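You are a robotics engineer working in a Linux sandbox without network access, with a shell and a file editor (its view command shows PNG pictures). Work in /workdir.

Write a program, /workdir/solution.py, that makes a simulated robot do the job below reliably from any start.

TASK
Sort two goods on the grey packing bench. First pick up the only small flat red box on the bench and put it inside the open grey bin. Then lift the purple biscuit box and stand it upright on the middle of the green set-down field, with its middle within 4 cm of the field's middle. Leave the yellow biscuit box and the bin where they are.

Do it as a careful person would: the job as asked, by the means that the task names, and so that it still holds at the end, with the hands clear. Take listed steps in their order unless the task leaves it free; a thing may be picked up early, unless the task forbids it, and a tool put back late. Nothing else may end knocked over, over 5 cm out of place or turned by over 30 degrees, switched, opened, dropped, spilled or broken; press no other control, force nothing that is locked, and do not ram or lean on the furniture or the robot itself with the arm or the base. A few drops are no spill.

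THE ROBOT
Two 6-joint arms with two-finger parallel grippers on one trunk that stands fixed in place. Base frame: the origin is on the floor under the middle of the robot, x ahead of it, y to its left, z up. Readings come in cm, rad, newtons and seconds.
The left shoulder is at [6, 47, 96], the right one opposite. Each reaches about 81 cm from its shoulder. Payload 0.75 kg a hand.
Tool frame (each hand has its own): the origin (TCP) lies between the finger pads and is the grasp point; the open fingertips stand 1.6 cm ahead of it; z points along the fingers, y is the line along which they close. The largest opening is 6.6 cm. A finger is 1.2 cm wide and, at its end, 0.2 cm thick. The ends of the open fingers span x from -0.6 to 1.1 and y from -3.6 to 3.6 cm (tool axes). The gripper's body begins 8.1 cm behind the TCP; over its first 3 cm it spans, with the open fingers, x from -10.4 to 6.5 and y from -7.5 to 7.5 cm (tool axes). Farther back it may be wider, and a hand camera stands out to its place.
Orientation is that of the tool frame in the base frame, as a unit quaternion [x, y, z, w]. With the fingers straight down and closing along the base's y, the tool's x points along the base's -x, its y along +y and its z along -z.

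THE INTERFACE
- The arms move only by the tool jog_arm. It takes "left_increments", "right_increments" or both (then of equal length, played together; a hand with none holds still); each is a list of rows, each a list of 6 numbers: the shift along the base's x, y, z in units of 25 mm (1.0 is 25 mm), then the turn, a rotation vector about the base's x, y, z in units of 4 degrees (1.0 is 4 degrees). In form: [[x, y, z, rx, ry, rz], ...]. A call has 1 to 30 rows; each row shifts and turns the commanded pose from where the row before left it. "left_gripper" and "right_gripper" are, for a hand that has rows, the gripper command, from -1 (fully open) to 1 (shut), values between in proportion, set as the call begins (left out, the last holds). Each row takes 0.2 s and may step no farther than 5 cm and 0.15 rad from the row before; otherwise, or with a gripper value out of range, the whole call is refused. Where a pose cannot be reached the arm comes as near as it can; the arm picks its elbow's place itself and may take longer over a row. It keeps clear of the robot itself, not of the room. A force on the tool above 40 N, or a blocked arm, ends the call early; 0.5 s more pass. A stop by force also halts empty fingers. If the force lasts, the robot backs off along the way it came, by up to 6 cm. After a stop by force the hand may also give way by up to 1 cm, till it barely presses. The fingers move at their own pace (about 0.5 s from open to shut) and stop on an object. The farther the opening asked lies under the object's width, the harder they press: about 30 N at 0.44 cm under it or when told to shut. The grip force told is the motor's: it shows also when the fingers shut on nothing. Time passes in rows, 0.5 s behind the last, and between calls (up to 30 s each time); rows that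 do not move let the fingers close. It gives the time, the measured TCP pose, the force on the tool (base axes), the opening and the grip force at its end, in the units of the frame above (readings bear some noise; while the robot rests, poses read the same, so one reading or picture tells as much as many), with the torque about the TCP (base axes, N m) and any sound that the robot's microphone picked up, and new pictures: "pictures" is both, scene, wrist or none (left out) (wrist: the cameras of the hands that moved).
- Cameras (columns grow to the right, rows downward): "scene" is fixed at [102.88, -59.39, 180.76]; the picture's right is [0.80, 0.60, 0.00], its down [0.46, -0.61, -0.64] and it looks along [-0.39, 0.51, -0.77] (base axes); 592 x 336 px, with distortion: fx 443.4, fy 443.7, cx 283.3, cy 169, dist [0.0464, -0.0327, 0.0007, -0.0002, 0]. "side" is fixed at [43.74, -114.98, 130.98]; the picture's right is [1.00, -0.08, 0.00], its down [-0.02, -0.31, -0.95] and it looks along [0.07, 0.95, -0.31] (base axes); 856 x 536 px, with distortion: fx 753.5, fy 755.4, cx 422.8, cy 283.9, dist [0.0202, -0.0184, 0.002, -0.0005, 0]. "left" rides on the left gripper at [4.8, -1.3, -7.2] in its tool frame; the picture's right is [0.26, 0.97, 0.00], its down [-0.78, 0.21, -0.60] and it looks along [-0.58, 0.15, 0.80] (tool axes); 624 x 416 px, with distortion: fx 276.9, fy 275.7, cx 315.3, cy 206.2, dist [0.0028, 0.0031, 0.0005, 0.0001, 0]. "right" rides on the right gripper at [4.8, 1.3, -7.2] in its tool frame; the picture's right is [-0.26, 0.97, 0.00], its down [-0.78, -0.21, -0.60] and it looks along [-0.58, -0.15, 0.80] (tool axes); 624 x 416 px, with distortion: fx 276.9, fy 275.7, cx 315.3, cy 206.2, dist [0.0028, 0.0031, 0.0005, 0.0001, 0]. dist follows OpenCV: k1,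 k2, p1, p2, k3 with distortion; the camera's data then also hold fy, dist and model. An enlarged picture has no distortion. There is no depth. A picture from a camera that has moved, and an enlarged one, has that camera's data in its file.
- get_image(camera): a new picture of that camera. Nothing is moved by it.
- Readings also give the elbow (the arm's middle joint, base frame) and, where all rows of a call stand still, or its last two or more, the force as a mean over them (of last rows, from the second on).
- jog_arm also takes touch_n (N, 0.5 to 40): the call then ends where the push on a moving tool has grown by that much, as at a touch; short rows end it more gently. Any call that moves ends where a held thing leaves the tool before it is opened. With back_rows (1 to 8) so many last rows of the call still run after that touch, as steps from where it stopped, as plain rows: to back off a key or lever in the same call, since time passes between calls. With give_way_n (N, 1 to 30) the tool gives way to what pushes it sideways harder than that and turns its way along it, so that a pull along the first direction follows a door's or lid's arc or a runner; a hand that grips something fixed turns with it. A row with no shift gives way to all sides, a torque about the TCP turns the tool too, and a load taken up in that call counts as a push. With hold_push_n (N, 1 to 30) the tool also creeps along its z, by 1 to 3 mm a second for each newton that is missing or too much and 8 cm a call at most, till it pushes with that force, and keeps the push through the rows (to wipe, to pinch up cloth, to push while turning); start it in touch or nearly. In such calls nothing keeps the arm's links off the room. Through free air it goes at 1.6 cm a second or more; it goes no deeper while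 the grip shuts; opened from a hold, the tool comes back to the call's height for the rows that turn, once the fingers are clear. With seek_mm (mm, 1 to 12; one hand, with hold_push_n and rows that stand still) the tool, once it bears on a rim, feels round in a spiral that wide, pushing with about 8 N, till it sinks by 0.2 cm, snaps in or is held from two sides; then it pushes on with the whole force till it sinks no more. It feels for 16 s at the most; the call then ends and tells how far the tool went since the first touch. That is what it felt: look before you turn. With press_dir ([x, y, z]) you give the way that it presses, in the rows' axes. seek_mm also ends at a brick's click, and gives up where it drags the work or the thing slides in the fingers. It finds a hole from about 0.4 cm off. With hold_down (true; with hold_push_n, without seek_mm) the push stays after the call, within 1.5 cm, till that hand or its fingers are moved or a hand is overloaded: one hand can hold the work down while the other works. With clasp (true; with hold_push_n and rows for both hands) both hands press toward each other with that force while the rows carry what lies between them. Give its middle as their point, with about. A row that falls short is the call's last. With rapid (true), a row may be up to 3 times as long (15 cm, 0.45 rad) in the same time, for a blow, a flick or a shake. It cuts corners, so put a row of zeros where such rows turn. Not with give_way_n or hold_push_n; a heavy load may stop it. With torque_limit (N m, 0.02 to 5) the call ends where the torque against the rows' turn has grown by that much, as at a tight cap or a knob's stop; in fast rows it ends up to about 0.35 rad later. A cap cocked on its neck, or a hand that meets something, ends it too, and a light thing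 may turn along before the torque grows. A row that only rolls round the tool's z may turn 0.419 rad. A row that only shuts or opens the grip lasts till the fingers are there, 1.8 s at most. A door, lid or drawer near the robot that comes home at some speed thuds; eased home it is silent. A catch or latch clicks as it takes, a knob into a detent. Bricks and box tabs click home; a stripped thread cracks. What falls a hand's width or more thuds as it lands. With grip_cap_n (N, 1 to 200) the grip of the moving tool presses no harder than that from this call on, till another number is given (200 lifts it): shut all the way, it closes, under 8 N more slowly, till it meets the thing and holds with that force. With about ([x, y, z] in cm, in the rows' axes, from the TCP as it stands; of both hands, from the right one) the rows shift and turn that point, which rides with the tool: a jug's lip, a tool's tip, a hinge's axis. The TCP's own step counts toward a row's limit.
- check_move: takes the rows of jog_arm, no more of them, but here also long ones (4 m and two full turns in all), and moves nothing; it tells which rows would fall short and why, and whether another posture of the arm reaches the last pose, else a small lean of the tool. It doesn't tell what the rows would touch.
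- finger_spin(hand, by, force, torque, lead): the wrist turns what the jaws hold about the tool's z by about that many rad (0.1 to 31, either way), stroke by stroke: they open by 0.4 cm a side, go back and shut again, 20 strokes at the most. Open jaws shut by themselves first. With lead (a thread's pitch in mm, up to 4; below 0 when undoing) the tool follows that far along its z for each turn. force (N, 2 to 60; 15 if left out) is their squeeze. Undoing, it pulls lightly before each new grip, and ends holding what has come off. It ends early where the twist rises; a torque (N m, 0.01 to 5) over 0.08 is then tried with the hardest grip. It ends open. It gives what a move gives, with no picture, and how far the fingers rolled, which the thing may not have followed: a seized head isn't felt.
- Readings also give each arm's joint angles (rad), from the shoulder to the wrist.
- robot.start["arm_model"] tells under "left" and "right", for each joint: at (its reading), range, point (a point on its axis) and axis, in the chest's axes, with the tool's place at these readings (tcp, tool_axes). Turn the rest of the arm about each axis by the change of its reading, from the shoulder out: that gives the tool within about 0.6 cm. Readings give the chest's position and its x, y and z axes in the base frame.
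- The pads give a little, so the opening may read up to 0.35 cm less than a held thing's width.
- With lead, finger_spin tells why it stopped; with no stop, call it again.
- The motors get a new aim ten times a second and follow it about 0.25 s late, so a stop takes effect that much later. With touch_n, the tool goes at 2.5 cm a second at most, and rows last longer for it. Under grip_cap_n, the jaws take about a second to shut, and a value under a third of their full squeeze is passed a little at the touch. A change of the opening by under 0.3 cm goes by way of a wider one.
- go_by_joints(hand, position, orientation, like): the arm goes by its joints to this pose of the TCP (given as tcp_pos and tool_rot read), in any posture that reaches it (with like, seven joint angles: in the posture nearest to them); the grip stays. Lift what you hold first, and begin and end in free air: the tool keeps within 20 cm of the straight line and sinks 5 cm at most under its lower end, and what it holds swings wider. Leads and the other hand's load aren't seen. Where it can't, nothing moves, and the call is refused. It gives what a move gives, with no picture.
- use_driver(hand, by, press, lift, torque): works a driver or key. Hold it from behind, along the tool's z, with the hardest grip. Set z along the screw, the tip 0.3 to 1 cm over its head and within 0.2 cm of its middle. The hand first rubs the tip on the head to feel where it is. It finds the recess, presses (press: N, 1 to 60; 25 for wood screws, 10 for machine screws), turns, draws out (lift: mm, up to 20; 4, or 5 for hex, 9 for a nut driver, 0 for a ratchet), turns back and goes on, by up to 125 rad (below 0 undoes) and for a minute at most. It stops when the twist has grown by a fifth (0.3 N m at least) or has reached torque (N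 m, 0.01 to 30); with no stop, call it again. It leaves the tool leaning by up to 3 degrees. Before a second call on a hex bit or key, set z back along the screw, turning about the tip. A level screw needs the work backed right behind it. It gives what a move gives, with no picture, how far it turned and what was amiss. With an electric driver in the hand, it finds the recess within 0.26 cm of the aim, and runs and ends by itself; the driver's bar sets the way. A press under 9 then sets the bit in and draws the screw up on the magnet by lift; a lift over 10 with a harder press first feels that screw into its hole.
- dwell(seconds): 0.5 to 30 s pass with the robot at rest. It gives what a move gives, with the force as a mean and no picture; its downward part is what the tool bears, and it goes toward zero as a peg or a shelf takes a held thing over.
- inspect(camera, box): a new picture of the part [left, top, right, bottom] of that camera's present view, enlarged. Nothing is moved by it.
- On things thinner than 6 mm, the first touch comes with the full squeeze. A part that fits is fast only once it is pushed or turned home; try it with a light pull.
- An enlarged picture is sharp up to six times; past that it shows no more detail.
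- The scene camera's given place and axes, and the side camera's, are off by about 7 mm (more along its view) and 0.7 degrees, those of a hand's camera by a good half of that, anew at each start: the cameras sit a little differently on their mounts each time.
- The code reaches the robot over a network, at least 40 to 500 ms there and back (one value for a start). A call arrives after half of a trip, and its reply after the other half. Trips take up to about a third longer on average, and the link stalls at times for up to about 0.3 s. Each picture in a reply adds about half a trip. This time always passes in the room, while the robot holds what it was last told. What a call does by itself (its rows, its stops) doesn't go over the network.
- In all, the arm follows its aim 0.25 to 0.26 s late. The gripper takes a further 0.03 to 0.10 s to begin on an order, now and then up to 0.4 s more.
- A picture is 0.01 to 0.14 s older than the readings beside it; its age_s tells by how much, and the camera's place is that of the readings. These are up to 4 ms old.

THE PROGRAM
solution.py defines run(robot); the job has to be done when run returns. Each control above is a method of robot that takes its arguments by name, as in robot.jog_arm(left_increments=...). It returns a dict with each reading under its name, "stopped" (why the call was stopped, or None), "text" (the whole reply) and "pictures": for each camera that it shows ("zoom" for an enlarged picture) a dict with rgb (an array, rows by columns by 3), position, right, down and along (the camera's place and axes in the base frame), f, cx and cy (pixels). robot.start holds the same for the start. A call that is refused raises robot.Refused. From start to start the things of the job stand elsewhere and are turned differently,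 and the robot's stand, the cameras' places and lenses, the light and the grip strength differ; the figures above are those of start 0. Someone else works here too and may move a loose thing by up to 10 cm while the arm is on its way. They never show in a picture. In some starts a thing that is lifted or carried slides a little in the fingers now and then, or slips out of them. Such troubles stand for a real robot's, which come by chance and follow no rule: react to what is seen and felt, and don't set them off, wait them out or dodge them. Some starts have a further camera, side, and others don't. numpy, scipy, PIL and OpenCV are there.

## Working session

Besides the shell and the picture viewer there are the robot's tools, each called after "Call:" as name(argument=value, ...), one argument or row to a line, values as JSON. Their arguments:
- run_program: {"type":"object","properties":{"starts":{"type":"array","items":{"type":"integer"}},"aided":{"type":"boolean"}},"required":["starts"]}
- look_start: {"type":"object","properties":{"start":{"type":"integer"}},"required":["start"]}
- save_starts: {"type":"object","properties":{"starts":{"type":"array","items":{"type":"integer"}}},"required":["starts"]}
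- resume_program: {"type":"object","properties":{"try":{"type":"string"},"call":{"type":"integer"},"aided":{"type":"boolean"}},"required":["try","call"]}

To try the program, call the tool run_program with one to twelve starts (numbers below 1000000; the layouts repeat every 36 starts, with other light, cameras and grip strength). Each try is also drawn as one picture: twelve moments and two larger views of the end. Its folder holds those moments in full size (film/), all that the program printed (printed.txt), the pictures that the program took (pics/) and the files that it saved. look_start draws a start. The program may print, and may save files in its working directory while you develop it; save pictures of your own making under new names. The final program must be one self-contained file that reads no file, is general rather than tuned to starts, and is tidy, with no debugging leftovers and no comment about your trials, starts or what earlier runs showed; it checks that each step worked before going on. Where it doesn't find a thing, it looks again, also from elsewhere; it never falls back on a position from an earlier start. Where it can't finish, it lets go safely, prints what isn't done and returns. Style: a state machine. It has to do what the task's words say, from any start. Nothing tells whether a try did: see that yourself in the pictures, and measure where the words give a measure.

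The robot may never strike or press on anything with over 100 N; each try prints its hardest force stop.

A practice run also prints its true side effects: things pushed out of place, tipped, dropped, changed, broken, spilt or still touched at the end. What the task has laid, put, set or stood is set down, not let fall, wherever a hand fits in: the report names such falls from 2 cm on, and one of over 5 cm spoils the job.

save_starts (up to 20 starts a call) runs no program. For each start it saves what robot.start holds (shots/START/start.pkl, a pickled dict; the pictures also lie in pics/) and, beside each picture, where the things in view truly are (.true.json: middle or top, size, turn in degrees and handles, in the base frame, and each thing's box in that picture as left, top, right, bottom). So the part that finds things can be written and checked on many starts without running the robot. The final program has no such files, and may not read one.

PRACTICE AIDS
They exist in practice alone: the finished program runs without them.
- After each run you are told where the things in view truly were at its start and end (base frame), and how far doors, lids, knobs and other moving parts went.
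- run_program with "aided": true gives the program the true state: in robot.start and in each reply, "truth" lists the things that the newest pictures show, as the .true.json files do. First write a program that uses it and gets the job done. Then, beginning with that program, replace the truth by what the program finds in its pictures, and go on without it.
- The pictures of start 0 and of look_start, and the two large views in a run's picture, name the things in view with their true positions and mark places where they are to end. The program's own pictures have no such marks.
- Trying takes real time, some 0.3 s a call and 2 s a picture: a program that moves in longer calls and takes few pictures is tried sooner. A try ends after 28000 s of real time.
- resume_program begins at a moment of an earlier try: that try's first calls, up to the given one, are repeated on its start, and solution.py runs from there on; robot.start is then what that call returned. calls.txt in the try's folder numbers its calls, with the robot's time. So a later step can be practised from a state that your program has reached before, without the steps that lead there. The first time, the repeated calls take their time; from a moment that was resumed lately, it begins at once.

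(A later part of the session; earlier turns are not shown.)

```bash
cd /workdir && cat src/e_plans.py
```

```text
# ------------------------------------------------------------------------ planning

# `grip` is the tool's pose in the box's frame, `box` where the box then is, `q` the posture.
Plan = namedtuple("Plan", "cost side grip box q")
BENCH = Box.between([10, -150, 60], [150, 150, BENCH_Z])
RED_RELEASE, RED_STANDOFF, BISCUIT_DEPTH = 3.8, 3.5, 3.0
HOVER = {"red": 12.0, "biscuit": 5.0}
ARMS_DOUBT = 3.0  # How far one hand may be from where the other expects it.
HARD_MOVE, NO_LAY = 9.0, 20.0  # Costs.


def red_grip(edge, slant, along, depth, flip):
    """A pinch across the flat box's thickness, over one of its edges, with the tips that deep."""
    inward = rot_z(edge * np.pi / 2)
    tips = inward @ [depth - RED_SIZE[edge % 2] / 2, along, 0]
    return Pose(tips, tool_axes(inward @ rot_z(slant)[:, 0], flip * UP)).backed(TIP)


def biscuit_grip(end, tilt, along, flip):
    """A grip from above across the upright box's width, leaning toward one of its ends."""
    return Pose([-end * along, 0, BISCUIT_SIZE[2] / 2 - BISCUIT_DEPTH],
                tool_axes([end * np.sin(tilt), 0, -np.cos(tilt)], np.array([0, flip, 0])))


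def biscuit_standoff(grip):
    """How far back from its grip the hand has its tips just over the box."""
    return TIP + (BISCUIT_DEPTH + 1.3) / -grip.R[2, 2]


def strain(q):
    """The cost of a posture near full stretch, near the end of a joint, or with a straight wrist."""
    slack = np.minimum(q - JOINT_LOW, JOINT_HIGH - q).min()
    return (8 * max(0, 0.95 + CROOK - q[2]) ** 2 + 20 * max(0, 0.4 - slack) ** 2
            + 20 * max(0, 0.5 - abs(q[4])) ** 2)


def crowding(room, least=1.5):
    return np.inf if room < least else 0.6 * max(0, 4 - room) ** 2


def room_in_bin(box):
    """How far a box, given in the bin's frame, keeps from the walls."""
    return (BIN_SIZE[:2] / 2 - BIN_WALL - np.abs(box.corners()[:, :2])).min()


def slopes():
    """Ways for the flat box to stand on one edge in the bin, with room to tip flat.

    Each is a cost, the direction of that edge in the box's frame, and the box in the bin's frame.
    """
    for edge, face, heading in itertools.product(range(4), (1, -1), np.arange(24) * np.pi / 12):
        frame, half = rot_z(edge * np.pi / 2) @ np.diag([1, face, face]), RED_SIZE[edge % 2] / 2
        for u, v in itertools.product((0, -3, 3, -5, 5, -7, 7), (0, -1.4, 1.4, -2.8, 2.8)):
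            flat = Box([u, v, BIN_FLOOR - BIN_SIZE[2] / 2], rot_z(heading) @ frame.T, RED_SIZE)
            cost = crowding(room_in_bin(flat) + 1.5, 2.0) + 0.3 * (face < 0)
            foot = flat.to_base(half * frame[:, 0])
            for slope in np.radians([35, 43, 51, 60, 67, 73]) if cost < np.inf else ():
                R = rot_z(heading) @ rot_y(slope)
                box = Box(foot + R @ [-half, 0, RED_SIZE[2] / 2], R @ frame.T, RED_SIZE)
                yield cost + 2 * crowding(room_in_bin(box) + 0.5, 2.0) + 0.25 * half * np.sin(slope), frame[:, 0], box


SLOPES = sorted((way for way in slopes() if way[0] < np.inf), key=lambda way: way[0])


def reach(side, pose, *also):
    """Strain and posture of each way to reach the pose, and from there the other poses."""
    for q in postures(side, pose, 0.14):
        others = [posture_near(side, other, q, 0.12) for other in also]
        if all(other is not None for other in others):
            yield max(map(strain, [q] + others)), q


def cheapest(plans):
    return min((plan for plan in plans if plan and plan.cost < np.inf), key=lambda plan: plan.cost, default=None)


class Planner:
    """Chooses grips and places among the things found so far."""

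    def __init__(self, things, arms, cameras):
        self.things, self.arms, self.cameras = things, arms, cameras
        self.chance, self.variety = np.random.default_rng(0), 0.0
        self.skew = {side: np.zeros(3) for side in arms}

    def whim(self):
        """A chance cost, which makes a second attempt differ from the first."""
        return self.variety * self.chance.random()

    def set_skew(self, side, skew):
        """Note by how much this arm sees the other one to be off its readings."""
        self.skew = {side: skew, OTHER[side]: -skew}

    def solids(self, side, without=()):
        """What stands in the way of this arm; "arm" in `without` leaves out the other one."""
        solids = [BENCH, PLATFORM, BEHIND, shoulder_solid(side)]
        if "field" in self.things:
            x, y, _ = self.things["field"].p
            solids += [Box.between([x + 9.5, -150, BENCH_Z], [150, y + 14, 87.5]),
                       Box.between([x + 27, -150, BENCH_Z], [150, 150, 94]),
                       Box.between([10, y + 72, BENCH_Z], [150, 150, 87.5])]
        else:
            solids.append(Box.between([20, -150, BENCH_Z], [150, 150, 90]))
        for name, box in self.things.items():
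            if name != "field" and name not in without:
                solids += bin_walls(box) if name == "bin" else [box]
        if "arm" not in without:
            other = self.arms[OTHER[side]]
            parts = arm_solids(other.side, other.q, other.opening) + ([other.carried()] if other.load else [])
            solids += [part.grown(1.0).shifted(self.skew[side]) for part in parts]
        return solids

    def space(self, side, without=(), **options):
        return Space(side, self.solids(side, without), **options)

    def turning(self, side, q):
        return 0.06 * np.abs(q - self.arms[side].q).sum()

    def look(self, plan, space, doubt=1.0):
        """A posture short of the grip from which the hand sees the box, even if that is `doubt` off."""
        goal = plan.box @ plan.grip
        points = np.vstack([plan.box.edge_points(), plan.box.grown(doubt).edge_points(3.0)])
        rises = (5.0, 2.5) if abs(goal.R[2, 2]) < 0.3 else (0.0, 2.5)
        looks = []
        for back, across, rise in itertools.product({9 + 2 * doubt, 11.0, 8.5}, (0.0, 3.5, 7.0, 10.0), rises):
            pose = goal.backed(back).shifted(across * goal.R[:, 0] + rise * UP)
            q = posture_near(plan.side, pose, plan.q, 0.14)
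            if q is not None:
                unseen = self.cameras[plan.side].in_tool.unseen(pose.to_own(points)).mean()
                cost = 8 * unseen + 0.05 * across + 0.1 * abs(rise - rises[0]) + 0.3 * strain(q)
                looks.append(plan._replace(cost=cost + crowding(space.room(q) - doubt), q=q))
        return cheapest(looks)

    def pinch(self):
        """How to take the flat box off the upright one, if possible with a hand that reaches the bin."""
        red, biscuit = self.things["red"], self.things["biscuit"]
        support, fingers = red.inverse() @ biscuit, finger_points(OPEN)
        spaces = {side: self.space(side, ["red", "biscuit"]) for side in SHOULDER}
        plans = []
        for edge, slant, along, flip in itertools.product(range(4), np.radians(np.arange(-60, 61, 15)),
                                                          (0, -2.5, 2.5), (1, -1)):
            depth = next((depth for depth in np.arange(2.6, 1.25, -0.1) if support.distance(
                red_grip(edge, slant, along, depth, flip).to_base(fingers)).min() > 0.45), None)
            if depth is None:
                continue
            grip = red_grip(edge, slant, along, depth, flip)
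            pose = red @ grip
            cost = 2 * max(0, 2.2 - depth) + 0.1 * abs(along + 2.5 * np.sin(slant)) + slant ** 2 + self.whim()
            cost += crowding(biscuit.distance(pose.to_base(HAND_BODY_POINTS)).min() + 1.0)
            for side, space in spaces.items():
                for effort, q in reach(side, pose, pose.backed(RED_STANDOFF), pose.shifted(6 * UP)):
                    room = min(space.room(q), space.gap(pose.backed(RED_STANDOFF).to_base(space.points)))
                    plans.append(Plan(cost + effort + crowding(room) + self.turning(side, q), side, grip, red, q))
        ranked = []
        for side in SHOULDER:
            space = self.space(side)
            own = sorted((plan for plan in plans if plan.side == side and plan.cost < np.inf), key=lambda p: p.cost)
            for plan in itertools.islice((plan for plan in own if self.look(plan, space)), 6):
                lay = self.lay(side, plan.grip)
                ranked.append(plan._replace(cost=plan.cost + min(lay.cost if lay else np.inf, 3.5)))
        return cheapest(ranked)

    def lay(self, side, grip, tub=None):
        """How to stand the held flat box on the bin's floor, at a slope, so that it tips flat."""
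        tub = tub or self.things["bin"]
        space = self.space(side, ["red", "arm"], opening=RED_RELEASE)
        best = Plan(np.inf, side, grip, None, None)
        for cost, forward, box in SLOPES:
            if cost >= best.cost:
                break
            if forward @ grip.R[:, 2] < 0.45:
                continue
            cost, box = cost + self.whim(), tub @ box
            pose = box @ grip
            for effort, q in reach(side, pose, pose.shifted(HOVER["red"] * UP), pose.backed(5.0)):
                if cost + effort < best.cost:
                    plan = Plan(cost + effort + crowding(space.room(q), 0.8), side, grip, box, q)
                    best = cheapest([best, plan]) or best
        return cheapest([best])

    def second_grips(self, taker, first):
        """Grips (cost, grip) on the flat box that keep off the first one, by how they suit the bin."""
        fingers = [first @ part for part in finger_solids(OPEN)]
        lays, grips = {}, []
        for slant, along in ((0, 0.0), (25, 0.0), (45, 0.0), (45, -2.5), (60, -2.5)):
            for edge, sign, flip in itertools.product(range(4), (1, -1) if slant else (0,), (1, -1)):
                grip = red_grip(edge, np.radians(sign * slant), sign * along, 2.8, flip)
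                if clearance(grip.to_base(finger_points(OPEN)), fingers) > 1.2:
                    kind = (slant, along, edge % 2, sign * flip)
                    if kind not in lays:
                        lay = self.lay(taker, grip)
                        lays[kind] = lay.cost if lay else NO_LAY
                    grips.append((lays[kind] + 0.01 * slant, grip))
            if slant and min(lays.values(), default=np.inf) < 3:
                break
        return grips

    def hand_over(self, giver, grip):
        """Plans for the giving and the taking hand, with a grip that suits the bin if there is one."""
        taker = OTHER[giver]
        grips = self.second_grips(taker, grip)
        fixed = {side: self.solids(side, ["red", "arm"]) for side in SHOULDER}
        giving_space, options = Space(giver, fixed[giver]), []
        for *place, yaw in itertools.product((30, 37, 44), (-14, 0, 14), (100, 106), np.arange(18) * np.pi / 9):
            box = Box(place, rot_z(yaw), RED_SIZE)
            for effort, q in reach(giver, box @ grip, (box @ grip).backed(7.0)):
                cost = effort + crowding(giving_space.room(q) - 2.0) + self.turning(giver, q)
                give = Plan(cost, giver, grip, box, q)
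                for lay_cost, other in grips if give.cost < np.inf else ():
                    for effort, q in reach(taker, box @ other, (box @ other).backed(9.0)):
                        cost = give.cost + lay_cost + effort + self.turning(taker, q) + self.whim()
                        options.append((give, Plan(cost, taker, other, box, q)))
        best = (np.inf, None)
        for give, take in sorted(options, key=lambda option: option[1].cost):
            if take.cost >= best[0]:
                break
            partner = arm_solids(giver, give.q, OPEN)[:-len(finger_solids(OPEN))]
            space = Space(taker, fixed[taker] + partner)
            cost = take.cost + crowding(space.room(take.q) - 1.5)
            look = cost < best[0] and self.look(take, space, ARMS_DOUBT)
            if look and cost + 0.3 * look.cost < best[0]:
                best = (cost + 0.3 * look.cost, (give, take))
        return best[1]

    def biscuit_grips(self, biscuit):
        """The ways to grip the upright box where it stands, the best first."""
        plans = []
        for side in SHOULDER:
            space = self.space(side, ["biscuit"])
            for end, tilt, along, flip in itertools.product((1, -1), np.radians([0, 15, 30, 42, 54]), (0, 2, 4), (1, -1)):
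                grip = biscuit_grip(end, tilt, along, flip)
                pose = biscuit @ grip
                cost = 1.2 * tilt ** 2 + 0.05 * along ** 2 + self.whim()
                cost += crowding(biscuit.distance(pose.to_base(HAND_BODY_POINTS)).min() + 1.5, 2.5)
                for effort, q in reach(side, pose, pose.backed(8.5), pose.shifted(HOVER["biscuit"] * UP)):
                    plans.append(Plan(cost + effort + crowding(space.room(q)) + self.turning(side, q),
                                      side, grip, biscuit, q))
        return sorted((plan for plan in plans if plan.cost < np.inf), key=lambda plan: plan.cost)

    def stand(self, side, grip, boxes, start):
        """The best of these places (cost, box) for the held upright box, coming from the posture `start`."""
        space, plans = self.space(side, ["biscuit", "arm"]), []
        for cost, box in boxes:
            pose = box @ grip
            cost += crowding(space.gap(box.shifted(5 * UP).edge_points()) + 1.0) + self.whim()
            over = pose.shifted(HOVER["biscuit"] * UP)
            for effort, q in reach(side, pose, pose.backed(biscuit_standoff(grip)), over):
                effort += crowding(space.room(q)) + 0.15 * np.abs(q - start).sum()
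                plans.append(Plan(cost + effort, side, grip, box, q))
        return cheapest(plans)

    def field_places(self):
        field = self.things["field"]
        return [(0.8 * np.hypot(*shift) + 0.3 * abs(np.sin(2 * turn)),
                 Box.standing(field.p[:2] + shift, field.yaw + turn, BISCUIT_SIZE))
                for shift in ((0, 0), (-1.2, 0), (-0.8, -1.2)) for turn in np.radians(np.arange(0, 360, 15))]

    def bench_places(self, turns=12):
        """Places on the near side of the field, where the bench is bare."""
        field = self.things["field"]
        return [(0.0, Box.standing(field.p[:2] + shift, turn * np.pi / 6, BISCUIT_SIZE))
                for shift in itertools.product((-22, -14, -6), (-8, 2, 12, 22)) for turn in range(turns)]

    def put_aside(self, arm):
        """How to leave the held box on the bare bench."""
        grip = arm.load.inverse()
        if arm.holding == "biscuit":
            return self.stand(arm.side, grip, self.bench_places(), arm.q)
        space = self.space(arm.side, ["arm"])
        spots = [Box.standing([x, y], 0, BIN_SIZE, BENCH_Z - BIN_FLOOR)
                 for x, y in itertools.product((34, 42, 50), range(-30, 31, 15))]
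        plans = (self.lay(arm.side, grip, spot) for spot in spots)
        return cheapest(plan for plan in plans if plan and space.gap(plan.box.grown(3).shifted(7 * UP).edge_points()))

    def move(self, biscuit, places, tries=14):
        """The cost of, and the plans for, gripping the upright box and standing it on one of the places."""
        best = (np.inf, None)
        for take in self.biscuit_grips(biscuit):
            if take.cost >= best[0] or not tries:
                break
            put = self.stand(take.side, take.grip, places, take.q)
            if put and self.look(take, self.space(take.side, ["biscuit"])):
                best = min(best, (take.cost + put.cost, (take, put)), key=lambda option: option[0])
                tries -= 1
        return best

    def move_biscuit(self):
        """Plans to take the upright box to the field, or else to a place from which that can be done."""
        biscuit, field = self.things["biscuit"], self.field_places()
        cost, plans = self.move(biscuit, field)
        if cost < HARD_MOVE:
            return plans
        onward = [(self.move(box, field, tries=1)[0], box) for _, box in self.bench_places(turns=6)]
        stages = [(effort, box.at(box.p, rot_z(half_turn) @ box.R))
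                  for effort, box in onward if effort < HARD_MOVE for half_turn in (0, np.pi)]
        staged_cost, staged_plans = self.move(biscuit, stages)
        return staged_plans if staged_cost + 2 < cost else plans
```

```bash
cd /workdir && cat src/f_job.py
```

```text
# --------------------------------------------------------------- the state machine

COLOUR = {"red": "red", "biscuit": "purple"}
GRIP_WIDTH = {"red": (1.3, 2.8), "biscuit": (5.2, 6.35)}
GRIP_FORCE = {"red": 28.0, "biscuit": 21.0}  # A harder squeeze dents the cartons.
LEAST_BITE = {"red": 0.9, "biscuit": 2.0}
LEAST_MATCH = {"red": 0.55, "biscuit": 0.75}  # The share of its outline that a box shows from close by.
ONWARD = {"red": "route_red", "biscuit": "stand_biscuit"}  # The state that goes on with a held box.
FINDERS = {"bin": (find_bin, 0.62), "field": (find_field, 0.2)}
FIELD_TOLERANCE = 2.6
MOST_SETBACKS, MOST_PASSES, MOST_STEPS = 12, 5, 70
LEVEL = np.array([1.0, 1.0, 0.0])


def rest_posture(side, outward):
    return np.array([outward * np.sign(SHOULDER[side][1]), -0.45, 1.75, 0.0, 1.75, 0.0])


def either_way(step, axes):
    return [sign * step * axis for axis in axes for sign in (1, -1)]


def best_fit(view, boxes, names, spread, search, shifts=()):
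    """The best of the fits that start where the boxes are thought to be, or at these shifts from there."""
    return max((Fit(view, [box.shifted(shift) for box in boxes], [COLOUR[name] for name in names], spread,
                    (0.3, 0.3, 0.03), search) for shift in [np.zeros(3), *shifts]), key=lambda fit: fit.score)


def likeliest_fit(view, boxes, names, spread, search, shifts):
    """The fit where the boxes are thought to be, unless that is poor and a shifted one is much better."""
    fit = best_fit(view, boxes, names, spread, search)
    other = best_fit(view, boxes, names, spread, search, shifts) if fit.match[0] < 0.7 else fit
    return other if other.score > 1.25 * fit.score else fit


class Job:
    """Each state is a method that does one step and returns the name of the next state."""

    def __init__(self, robot):
        self.robot = robot
        pictures = robot.start["pictures"]
        self.arms = {side: Arm(robot, side) for side in SHOULDER}
        self.cameras = {side: HandCamera(pictures[side], arm.tool) for side, arm in self.arms.items()}
        self.fixed = {name: View(pictures[name], white_balance(pictures[name]))
                      for name in ("scene", "side") if name in pictures}
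        self.drift = {name: np.zeros(3) for name in self.fixed}
        self.things, self.source = {}, {}
        self.planner = Planner(self.things, self.arms, self.cameras)
        self.next_plan = self.taken_from = self.fallen = None
        self.red_done = self.biscuit_done = False
        self.setbacks = self.passes = 0
        self.regrips_left = {"red": 1, "biscuit": 3}

    def run(self):
        state = "begin"
        for _ in range(MOST_STEPS):
            if state == "done" or self.setbacks > MOST_SETBACKS:
                break
            try:
                state = getattr(self, state)()
            except (Setback, self.robot.Refused) as trouble:
                print(f"{state}: {trouble}")
                self.setbacks += 1
                self.planner.variety = min(0.4 * (self.setbacks - 1), 2.0)
                state = "recover"
        if state == "done":
            print("The red box is in the bin and the purple box stands on the field.")
        else:
            self.give_up()

    @property
    def carrier(self):
        """The arm that holds a box, if one does."""
        return next((arm for arm in self.arms.values() if arm.holding), None)

    # ---- looking

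    def hand_view(self, side, tool=None):
        arm = self.arms[side]
        picture = self.robot.get_image(camera=side)["pictures"][side]
        return self.cameras[side].view(picture, tool or arm.tool, arm.opening)

    def fixed_view(self, camera, around=None, half=16.0):
        """A fixed camera's picture, enlarged around a place if one is given; None if that is out of view."""
        whole = self.fixed[camera]
        if around is None:
            picture = self.robot.get_image(camera=camera)["pictures"][camera]
        else:
            centre = whole.project(around - self.drift[camera])
            pixels = whole.K[0, 0] * half / whole.depth(around)
            box = np.clip([centre - pixels, centre + pixels], 0, [whole.width, whole.height]).astype(int)
            if (box[1] - box[0]).min() < max(pixels * 0.7, 8):
                return None
            picture = self.robot.inspect(camera=camera, box=box.ravel().tolist())["pictures"]["zoom"]
        view = View(picture, whole.gains)
        view.pose = view.pose.shifted(self.drift[camera])
        view.solids = [solid for arm in self.arms.values() for solid in arm_solids(arm.side, arm.q, arm.opening)]
        return view

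    def views(self):
        """Pictures of the bench from one place after another, each with its camera's name."""
        for camera in self.fixed:
            yield camera, self.fixed_view(camera)
        for side, arm in self.arms.items():
            for inward in (0.9, 0.45):
                arm.travel(rest_posture(side, -inward) + [0, 0.45, -0.45, 0, 0, 0], self.planner.space(side))
                yield side, self.hand_view(side)
            self.park(side)

    def seek_goods(self, camera, view):
        """The upright box, with the flat one on it if that is still there."""
        places = view.blobs("purple", BENCH_Z + BISCUIT_SIZE[2] / 2, 12)
        if places and camera in self.fixed:
            view = self.fixed_view(camera, places[0] + UP) or view
        fit = find_goods(view, stacked=not self.red_done) or find_goods(view, stacked=False)
        return dict(zip(("biscuit", "red"), fit.boxes)) if fit else {}

    def seek(self, camera, view, found):
        """Add to `found` what this picture shows of the things that are still missing."""
        before = set(found)
        if "biscuit" not in found:
            found.update(self.seek_goods(camera, view))
        if "yellow" not in found:
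            for place in view.blobs("yellow", BENCH_Z + BISCUIT_SIZE[2] / 2, 45)[:1]:
                if place[0] > 30:
                    found["yellow"] = Box.standing(place, 0, [14.0, 14.0, BISCUIT_SIZE[2]])
        goods = [found[name] for name in COLOUR if name in found]
        for name, (finder, good) in FINDERS.items():
            if name not in found:
                box, quality = finder(view, goods + [found[key] for key in found.keys() & {"bin"}])
                if quality > good:
                    found[name] = box
        if "red" not in found and "bin" in found and red_in_bin(view, found["bin"], goods) > 10:
            self.red_done = True
        self.source.update({name: camera for name in found.keys() - before})

    def reframe(self, camera, shift):
        """Shift a fixed camera and all that it has found, so that they agree with the arm at work."""
        self.drift[camera] = self.drift[camera] + shift * LEVEL
        for name, box in self.things.items():
            if self.source[name] == camera:
                self.things[name] = box.shifted(shift * LEVEL)

    def first_fit(self, side, names, boxes):
        """The boxes in the hand's picture, looked for well beyond where they are thought to be."""
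        view = self.hand_view(side)
        spread = (2.5, 2.5, 2.5, 0.1, 0.1, 0.2) if self.carrier else (2.5, 2.5, 1.5, 0.06, 0.06, 0.1)
        patches = [view.pose.p + view.rays(centre)[0] * view.depth(boxes[0].p) - boxes[0].p
                   for _, centre in view.patches(COLOUR[names[0]])[:1]]
        shifts = either_way(3.5, view.pose.R.T[:2]) + [shift for shift in patches if np.linalg.norm(shift) < 12]
        return best_fit(view, boxes, names, spread, 3.5, shifts)

    def close_fit(self, side, names, boxes):
        """The boxes in the hand's picture, looked for close to where the hand last saw them."""
        view, spread = self.hand_view(side), (0.8, 0.8, 0.8, 0.03, 0.03, 0.04)
        return likeliest_fit(view, boxes, names, spread, 1.5, either_way(1.5, view.pose.R.T[:2]))

    def compare_cameras(self, names, boxes):
        """Split the difference between the camera that found these boxes and the hand's camera."""
        camera, known = self.source[names[0]], [self.things[name] for name in names]
        view = self.fixed_view(camera, known[0].p) if camera in self.fixed else None
        fit = view and best_fit(view, known, names, ON_BENCH, 3.0)
        if fit and fit.sound():
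            self.reframe(camera, 0.6 * (boxes[0].p - fit.box.p))
        self.things.update(zip(names, boxes))

    def find_again(self, name, camera):
        """The bin or the field, looked for near its last place; None if it doesn't show well."""
        finder, good = FINDERS[name]
        in_front = [self.things[key] for key in COLOUR if key in self.things] + [self.carrier.carried()]
        box, quality = finder(self.fixed_view(camera), in_front, near=self.things[name].p)
        return box if quality > good else None

    def bin_has_moved(self):
        tub = self.things["bin"]
        seen = self.source["bin"] in self.fixed and self.find_again("bin", self.source["bin"])
        if not seen:
            return False
        self.things["bin"] = seen
        return np.linalg.norm(seen.p - tub.p) + 12 * abs(np.sin(seen.yaw - tub.yaw)) > 2.0

    def compare_load(self, target):
        """Set the target's place right by a fixed camera that shows both it and the held box."""
        carried = self.carrier.carried()
        for camera in sorted(self.fixed, key=lambda camera: camera != self.source[target]):
            view = self.fixed_view(camera, carried.p, 15.0)
            spread = (3.0, 3.0, 0.05 if camera == "scene" else 1.0, 0.08, 0.08, 0.08)
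            shifts = either_way(3.5, np.eye(3)[:2])
            fit = view and best_fit(view, [carried], [self.carrier.holding], spread, 3.5, shifts)
            if fit and fit.sound(0.6, 20):
                seen = self.things[target] if camera == self.source[target] else self.find_again(target, camera)
                if seen:
                    self.things[target], self.source[target] = seen, camera
                    return self.reframe(camera, carried.p - fit.box.p)

    def check_hold(self):
        """Make sure that the box is still in the hand, and see how it sits there."""
        arm = self.carrier
        if not self.grips(arm, arm.holding):
            raise Setback(f"the {COLOUR[arm.holding]} box is no longer in the hand")
        view = self.hand_view(arm.side, Pose(np.zeros(3)))
        fit = likeliest_fit(view, [arm.load], [arm.holding], IN_JAWS, 3.0, ([0, 0, 1.2], [0, 0, 2.4]))
        if fit.sound():
            arm.load = fit.box

    # ---- moves shared by several states

    def park(self, side):
        """Draw the arm aside, to where it hides the least from the scene camera."""
        grid = np.array(list(itertools.product(range(24, 80, 5), range(-38, 48, 5), (BENCH_Z, BENCH_Z + 12))))
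        eye = self.fixed["scene"].pose.p

        def hidden(outward):
            solids = arm_solids(side, rest_posture(side, outward), OPEN)
            return np.any([solid.hides(eye, grid, 2.0) for solid in solids], axis=0).mean() + 0.01 * outward

        self.arms[side].travel(rest_posture(side, min((0.3, 0.8, 1.4), key=hidden)), self.planner.space(side))

    def carry(self, q):
        arm = self.carrier
        arm.travel(q, self.planner.space(arm.side, opening=arm.opening, load=arm.load))

    @staticmethod
    def grips(arm, name):
        return GRIP_WIDTH[name][0] < arm.opening < GRIP_WIDTH[name][1]

    def look_at(self, plan, names):
        """Bring the open hand to where its camera has a full view of the boxes. Returns them as seen."""
        arm, giver = self.arms[plan.side], self.carrier
        boxes = [giver.carried()] if giver else [self.things[name] for name in names]
        for _ in range(3):
            space = self.planner.space(plan.side)
            look = self.planner.look(plan._replace(box=boxes[0]), space, ARMS_DOUBT if giver else 1.0)
            if look is None:
                raise Setback("there is no room to look at the box")
            arm.travel(look.q, space)
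            fit = self.first_fit(plan.side, names, boxes)
            if fit.match[0] < 0.4 or fit.hits[0] < 14:
                break
            settled = fit.match[0] > 0.7 and np.linalg.norm(fit.box.p - boxes[0].p) < 3.5
            boxes = fit.boxes
            if giver:
                self.planner.set_skew(plan.side, fit.box.p - giver.carried().p)
            else:
                self.compare_cameras(names, boxes)
            if settled:
                return boxes
        raise Setback(f"the {plan.side} hand does not see the {COLOUR[names[0]]} box where it should be")

    def line_up(self, plan, names, standoff, within):
        """Bring the open hand to its standoff from the grip, by its own camera. Returns the box."""
        arm, boxes = self.arms[plan.side], self.look_at(plan, names)
        q = posture_near(plan.side, boxes[0] @ plan.grip, arm.q, 0.04)
        if q is None or (self.carrier is None and self.planner.space(plan.side, names).room(q) < 0.8):
            raise Setback("the grip that was chosen cannot be had where the box is")
        for _ in range(5):
            arm.straight((boxes[0] @ plan.grip).backed(standoff), within=within)
            fit = self.close_fit(plan.side, names, boxes)
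            if fit.match[0] < LEAST_MATCH[names[0]] or fit.hits[0] < 14:
                raise Setback(f"the {COLOUR[names[0]]} box is no longer where the {plan.side} hand saw it")
            boxes = fit.boxes
            miss = (boxes[0] @ plan.grip).backed(standoff - TIP).to_own(arm.tool.to_base([0, 0, TIP]))
            if (np.abs(miss) < [0.7, within, 0.7]).all():
                return boxes[0]
        raise Setback("the hand does not come into line with the box")

    def take_hold(self, name, plan):
        arm = self.arms[plan.side]
        arm.shut(GRIP_FORCE[name])
        if not self.grips(arm, name):
            raise Setback(f"the fingers did not close on the {COLOUR[name]} box")
        arm.holding, arm.load = name, plan.grip.inverse() @ plan.box.at(np.zeros(3), np.eye(3))
        self.taken_from, self.fallen = arm.carried(), None
        self.things.pop(name, None)

    def draw_up(self, arm, height):
        """Raise the hand by up to that height, drawing it in where the arm is too short."""
        inward = unit((SHOULDER[arm.side] - arm.tool.p) * LEVEL)
        for share, pull in itertools.product((1.0, 0.5), (0.0, 0.3)):
            goal = arm.tool.shifted(share * height * (UP + pull * inward))
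            if line(arm.side, arm.q, goal):
                return arm.straight(goal, within=1.0)

    def hover(self, plan):
        """Carry the held box to over its planned place."""
        self.carry(posture_near(plan.side, (plan.box @ plan.grip).shifted(HOVER[self.carrier.holding] * UP), plan.q))
        self.check_hold()

    def lower(self, box, grip):
        """Lower the held box onto that place until it bears, let go of it, and draw the hand back."""
        arm = self.carrier
        name, pose = arm.holding, box @ arm.load.inverse()
        hover = np.clip(arm.tool.p[2] - pose.p[2], 1.0, HOVER[name] - 1)
        if np.linalg.norm(pose.p - (box @ grip).p) > 1.5:
            raise Setback("the box has slid in the fingers")
        start, corners = pose.shifted(hover * UP), box.corners()
        if any(posture_near(arm.side, end, arm.q, 0.07) is None for end in (start, pose.shifted(-UP))):
            raise Setback("the place is out of reach")
        arm.straight(start, within=0.4)
        foot = pose.to_own(corners[corners[:, 2] < corners[:, 2].min() + 0.1].mean(0))
        lowered = arm.feel(start, -(hover + 3.5) * UP, foot)
        if lowered is None or lowered < hover - 3.5:
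            raise Setback("the box does not come to rest where it should")
        if name == "red":
            arm.open(RED_RELEASE)
            arm.straight(arm.tool.backed(5.0), step=0.5)
            self.draw_up(arm, 9.0)
            arm.open()
        else:
            self.things[name] = arm.carried()
            arm.open()
            arm.straight(arm.tool.backed(biscuit_standoff(grip) + 1.5), step=0.6)

    def set_down(self, plan, target):
        """Carry the held box over its place at the target, line it up there, and leave it there."""
        before = self.things[target]
        self.hover(plan)
        if target == "bin" and self.bin_has_moved():
            raise Setback("the bin has been moved")
        self.compare_load(target)
        self.lower(plan.box.shifted(self.things[target].p - before.p), plan.grip)

    def put_aside(self):
        """Leave the held box on the bare bench."""
        plan = self.planner.put_aside(self.carrier)
        if plan is None:
            raise Setback("there is no free place on the bench")
        self.hover(plan)
        self.lower(plan.box, plan.grip)

    def let_down(self):
        """Leave the held box on whatever is below it."""
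        arm = self.carrier
        height = arm.carried().corners()[:, 2].min() - BENCH_Z
        if arm.feel(arm.tool, -(height + 3.5) * UP, arm.load.p) is None:
            raise Setback("nothing bears the box")
        arm.open()

    def clear_away(self, arm):
        """Open the hand, draw it out of where it is, and park it."""
        if arm.opening < OPEN - 0.1:
            arm.open()
        if arm.tool.p[2] < 109:
            space, path = self.planner.space(arm.side), line(arm.side, arm.q, arm.tool.backed(6.0))
            if path and space.room(path[-1]) >= min(space.room(arm.q), 2.0):
                arm.follow(path)
            self.draw_up(arm, 8.0)
        self.park(arm.side)

    # ---- states

    def begin(self):
        for arm in self.arms.values():
            arm.swing(arm.q - [0, 0.05, 0, 0, 0, 0])
        return "survey"

    def survey(self):
        for side in self.arms:
            self.park(side)
            self.hand_view(side)
        found = {name: self.things[name] for name in self.things.keys() & {"field"}}
        self.things.pop("red", None)
        for camera, view in self.views():
            self.seek(camera, view, found)
            self.things.update(found)
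            if {"biscuit", "bin", "field"} <= found.keys() and (self.red_done or "red" in found):
                break
        else:
            raise Setback("not all things can be found")
        off_middle = np.linalg.norm((found["biscuit"].p - found["field"].p)[:2])
        self.biscuit_done = off_middle < FIELD_TOLERANCE and self.fallen != "biscuit"
        if not self.red_done:
            return "pinch_red"
        return "done" if self.biscuit_done else "grip_biscuit"

    def pinch_red(self):
        plan = self.planner.pinch()
        if plan is None:
            raise Setback("no hand reaches the red box")
        arm = self.arms[plan.side]
        red = self.line_up(plan, ["red", "biscuit"], RED_STANDOFF, 0.4)
        arm.straight((red @ plan.grip).shifted(0.3 * UP), step=0.8, within=0.2)
        self.take_hold("red", plan)
        self.draw_up(arm, 6.0)
        return "check_lift"

    def route_red(self):
        """Decide whether the hand that has the red box can lay it into the bin itself."""
        self.bin_has_moved()
        side, grip = self.carrier.side, self.carrier.load.inverse()
        self.next_plan = own = self.planner.lay(side, grip)
        if own and own.cost < 3.5:
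            return "lay_red"
        plans = self.planner.hand_over(side, grip) if self.passes < MOST_PASSES else None
        if plans and (own is None or plans[1].cost + 2.5 + self.passes < own.cost):
            self.next_plan = plans
            return "pass_red"
        if own is None:
            raise Setback("no hand reaches into the bin")
        return "lay_red"

    def pass_red(self):
        give, take = self.next_plan
        giver, taker = self.arms[give.side], self.arms[take.side]
        self.carry(give.q)
        self.check_hold()
        red = self.line_up(take, ["red"], RED_STANDOFF + 0.8, 0.4)
        taker.straight(red @ take.grip, step=0.8, within=0.2)
        self.take_hold("red", take)
        self.passes += 1
        giver.open()
        giver.straight(giver.tool.backed(7.0))
        self.park(give.side)
        self.planner.set_skew(give.side, np.zeros(3))
        self.check_hold()
        return "route_red"

    def lay_red(self):
        self.set_down(self.next_plan, "bin")
        return "survey"

    def grip_biscuit(self):
        plans = self.planner.move_biscuit()
        if plans is None:
            raise Setback("no hand can take the purple box to the field")
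        take, put = plans
        self.next_plan = self.things["field"].inverse() @ put.box
        arm, standoff = self.arms[take.side], biscuit_standoff(take.grip)
        goal = self.line_up(take, ["biscuit"], standoff, 0.12) @ take.grip
        if arm.feel(goal.backed(standoff), standoff * goal.R[:, 2], [0, 0, TIP], step=0.9) is not None:
            raise Setback("a finger has met the purple box")
        self.take_hold("biscuit", take)
        self.draw_up(arm, HOVER["biscuit"])
        return "check_lift"

    def stand_biscuit(self):
        arm, grip = self.carrier, self.carrier.load.inverse()
        staging = np.linalg.norm(self.next_plan.p[:2]) > 4
        places = [(0.0, self.things["field"] @ self.next_plan)] if staging else self.planner.field_places()
        plan = (self.planner.stand(arm.side, grip, places, arm.q)
                or self.planner.stand(arm.side, grip, self.planner.bench_places(), arm.q))
        if plan is None:
            raise Setback("there is no place to stand the purple box")
        self.set_down(plan, "field")
        return "survey"

    def check_lift(self):
        """If the lifted box has slid to the fingertips, put it back, to take it anew."""
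        self.check_hold()
        arm = self.carrier
        if arm.bite() > LEAST_BITE[arm.holding] or not self.regrips_left[arm.holding]:
            return ONWARD[arm.holding]
        print(f"The {COLOUR[arm.holding]} box has slid in the fingers and is put back.")
        self.regrips_left[arm.holding] -= 1
        self.lower(self.taken_from, arm.load.inverse())
        return "survey"

    def recover(self):
        """Get the hands clear, and go on from what they hold."""
        for arm in self.arms.values():
            arm.refresh()
            if arm.holding and not self.grips(arm, arm.holding):
                self.fallen = arm.holding
                arm.open()
        for arm in self.arms.values():
            if not arm.holding:
                self.clear_away(arm)
        arm = self.carrier
        if arm is None:
            return "survey"
        self.check_hold()
        low = BENCH_Z + HOVER[arm.holding] - arm.carried().corners()[:, 2].min()
        if low > 1:
            self.draw_up(arm, low)
        return ONWARD[arm.holding]

    def give_up(self):
        """Set down on the bench what is still held, get the hands clear, and tell what is not done."""
        for let_go in (self.put_aside, self.put_aside, self.let_down):
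            try:
                self.recover()
                if self.carrier:
                    let_go()
                    self.recover()
                break
            except (Setback, self.robot.Refused) as trouble:
                print(f"give_up: {trouble}")
        if self.carrier:
            print(f"The {self.carrier.side} hand has found no safe place for the {COLOUR[self.carrier.holding]} box.")
        if not self.red_done:
            print("Not done: the red box is not in the bin.")
        if not self.biscuit_done:
            print("Not done: the purple box does not stand on the middle of the field.")


def run(robot):
    Job(robot).run()
```

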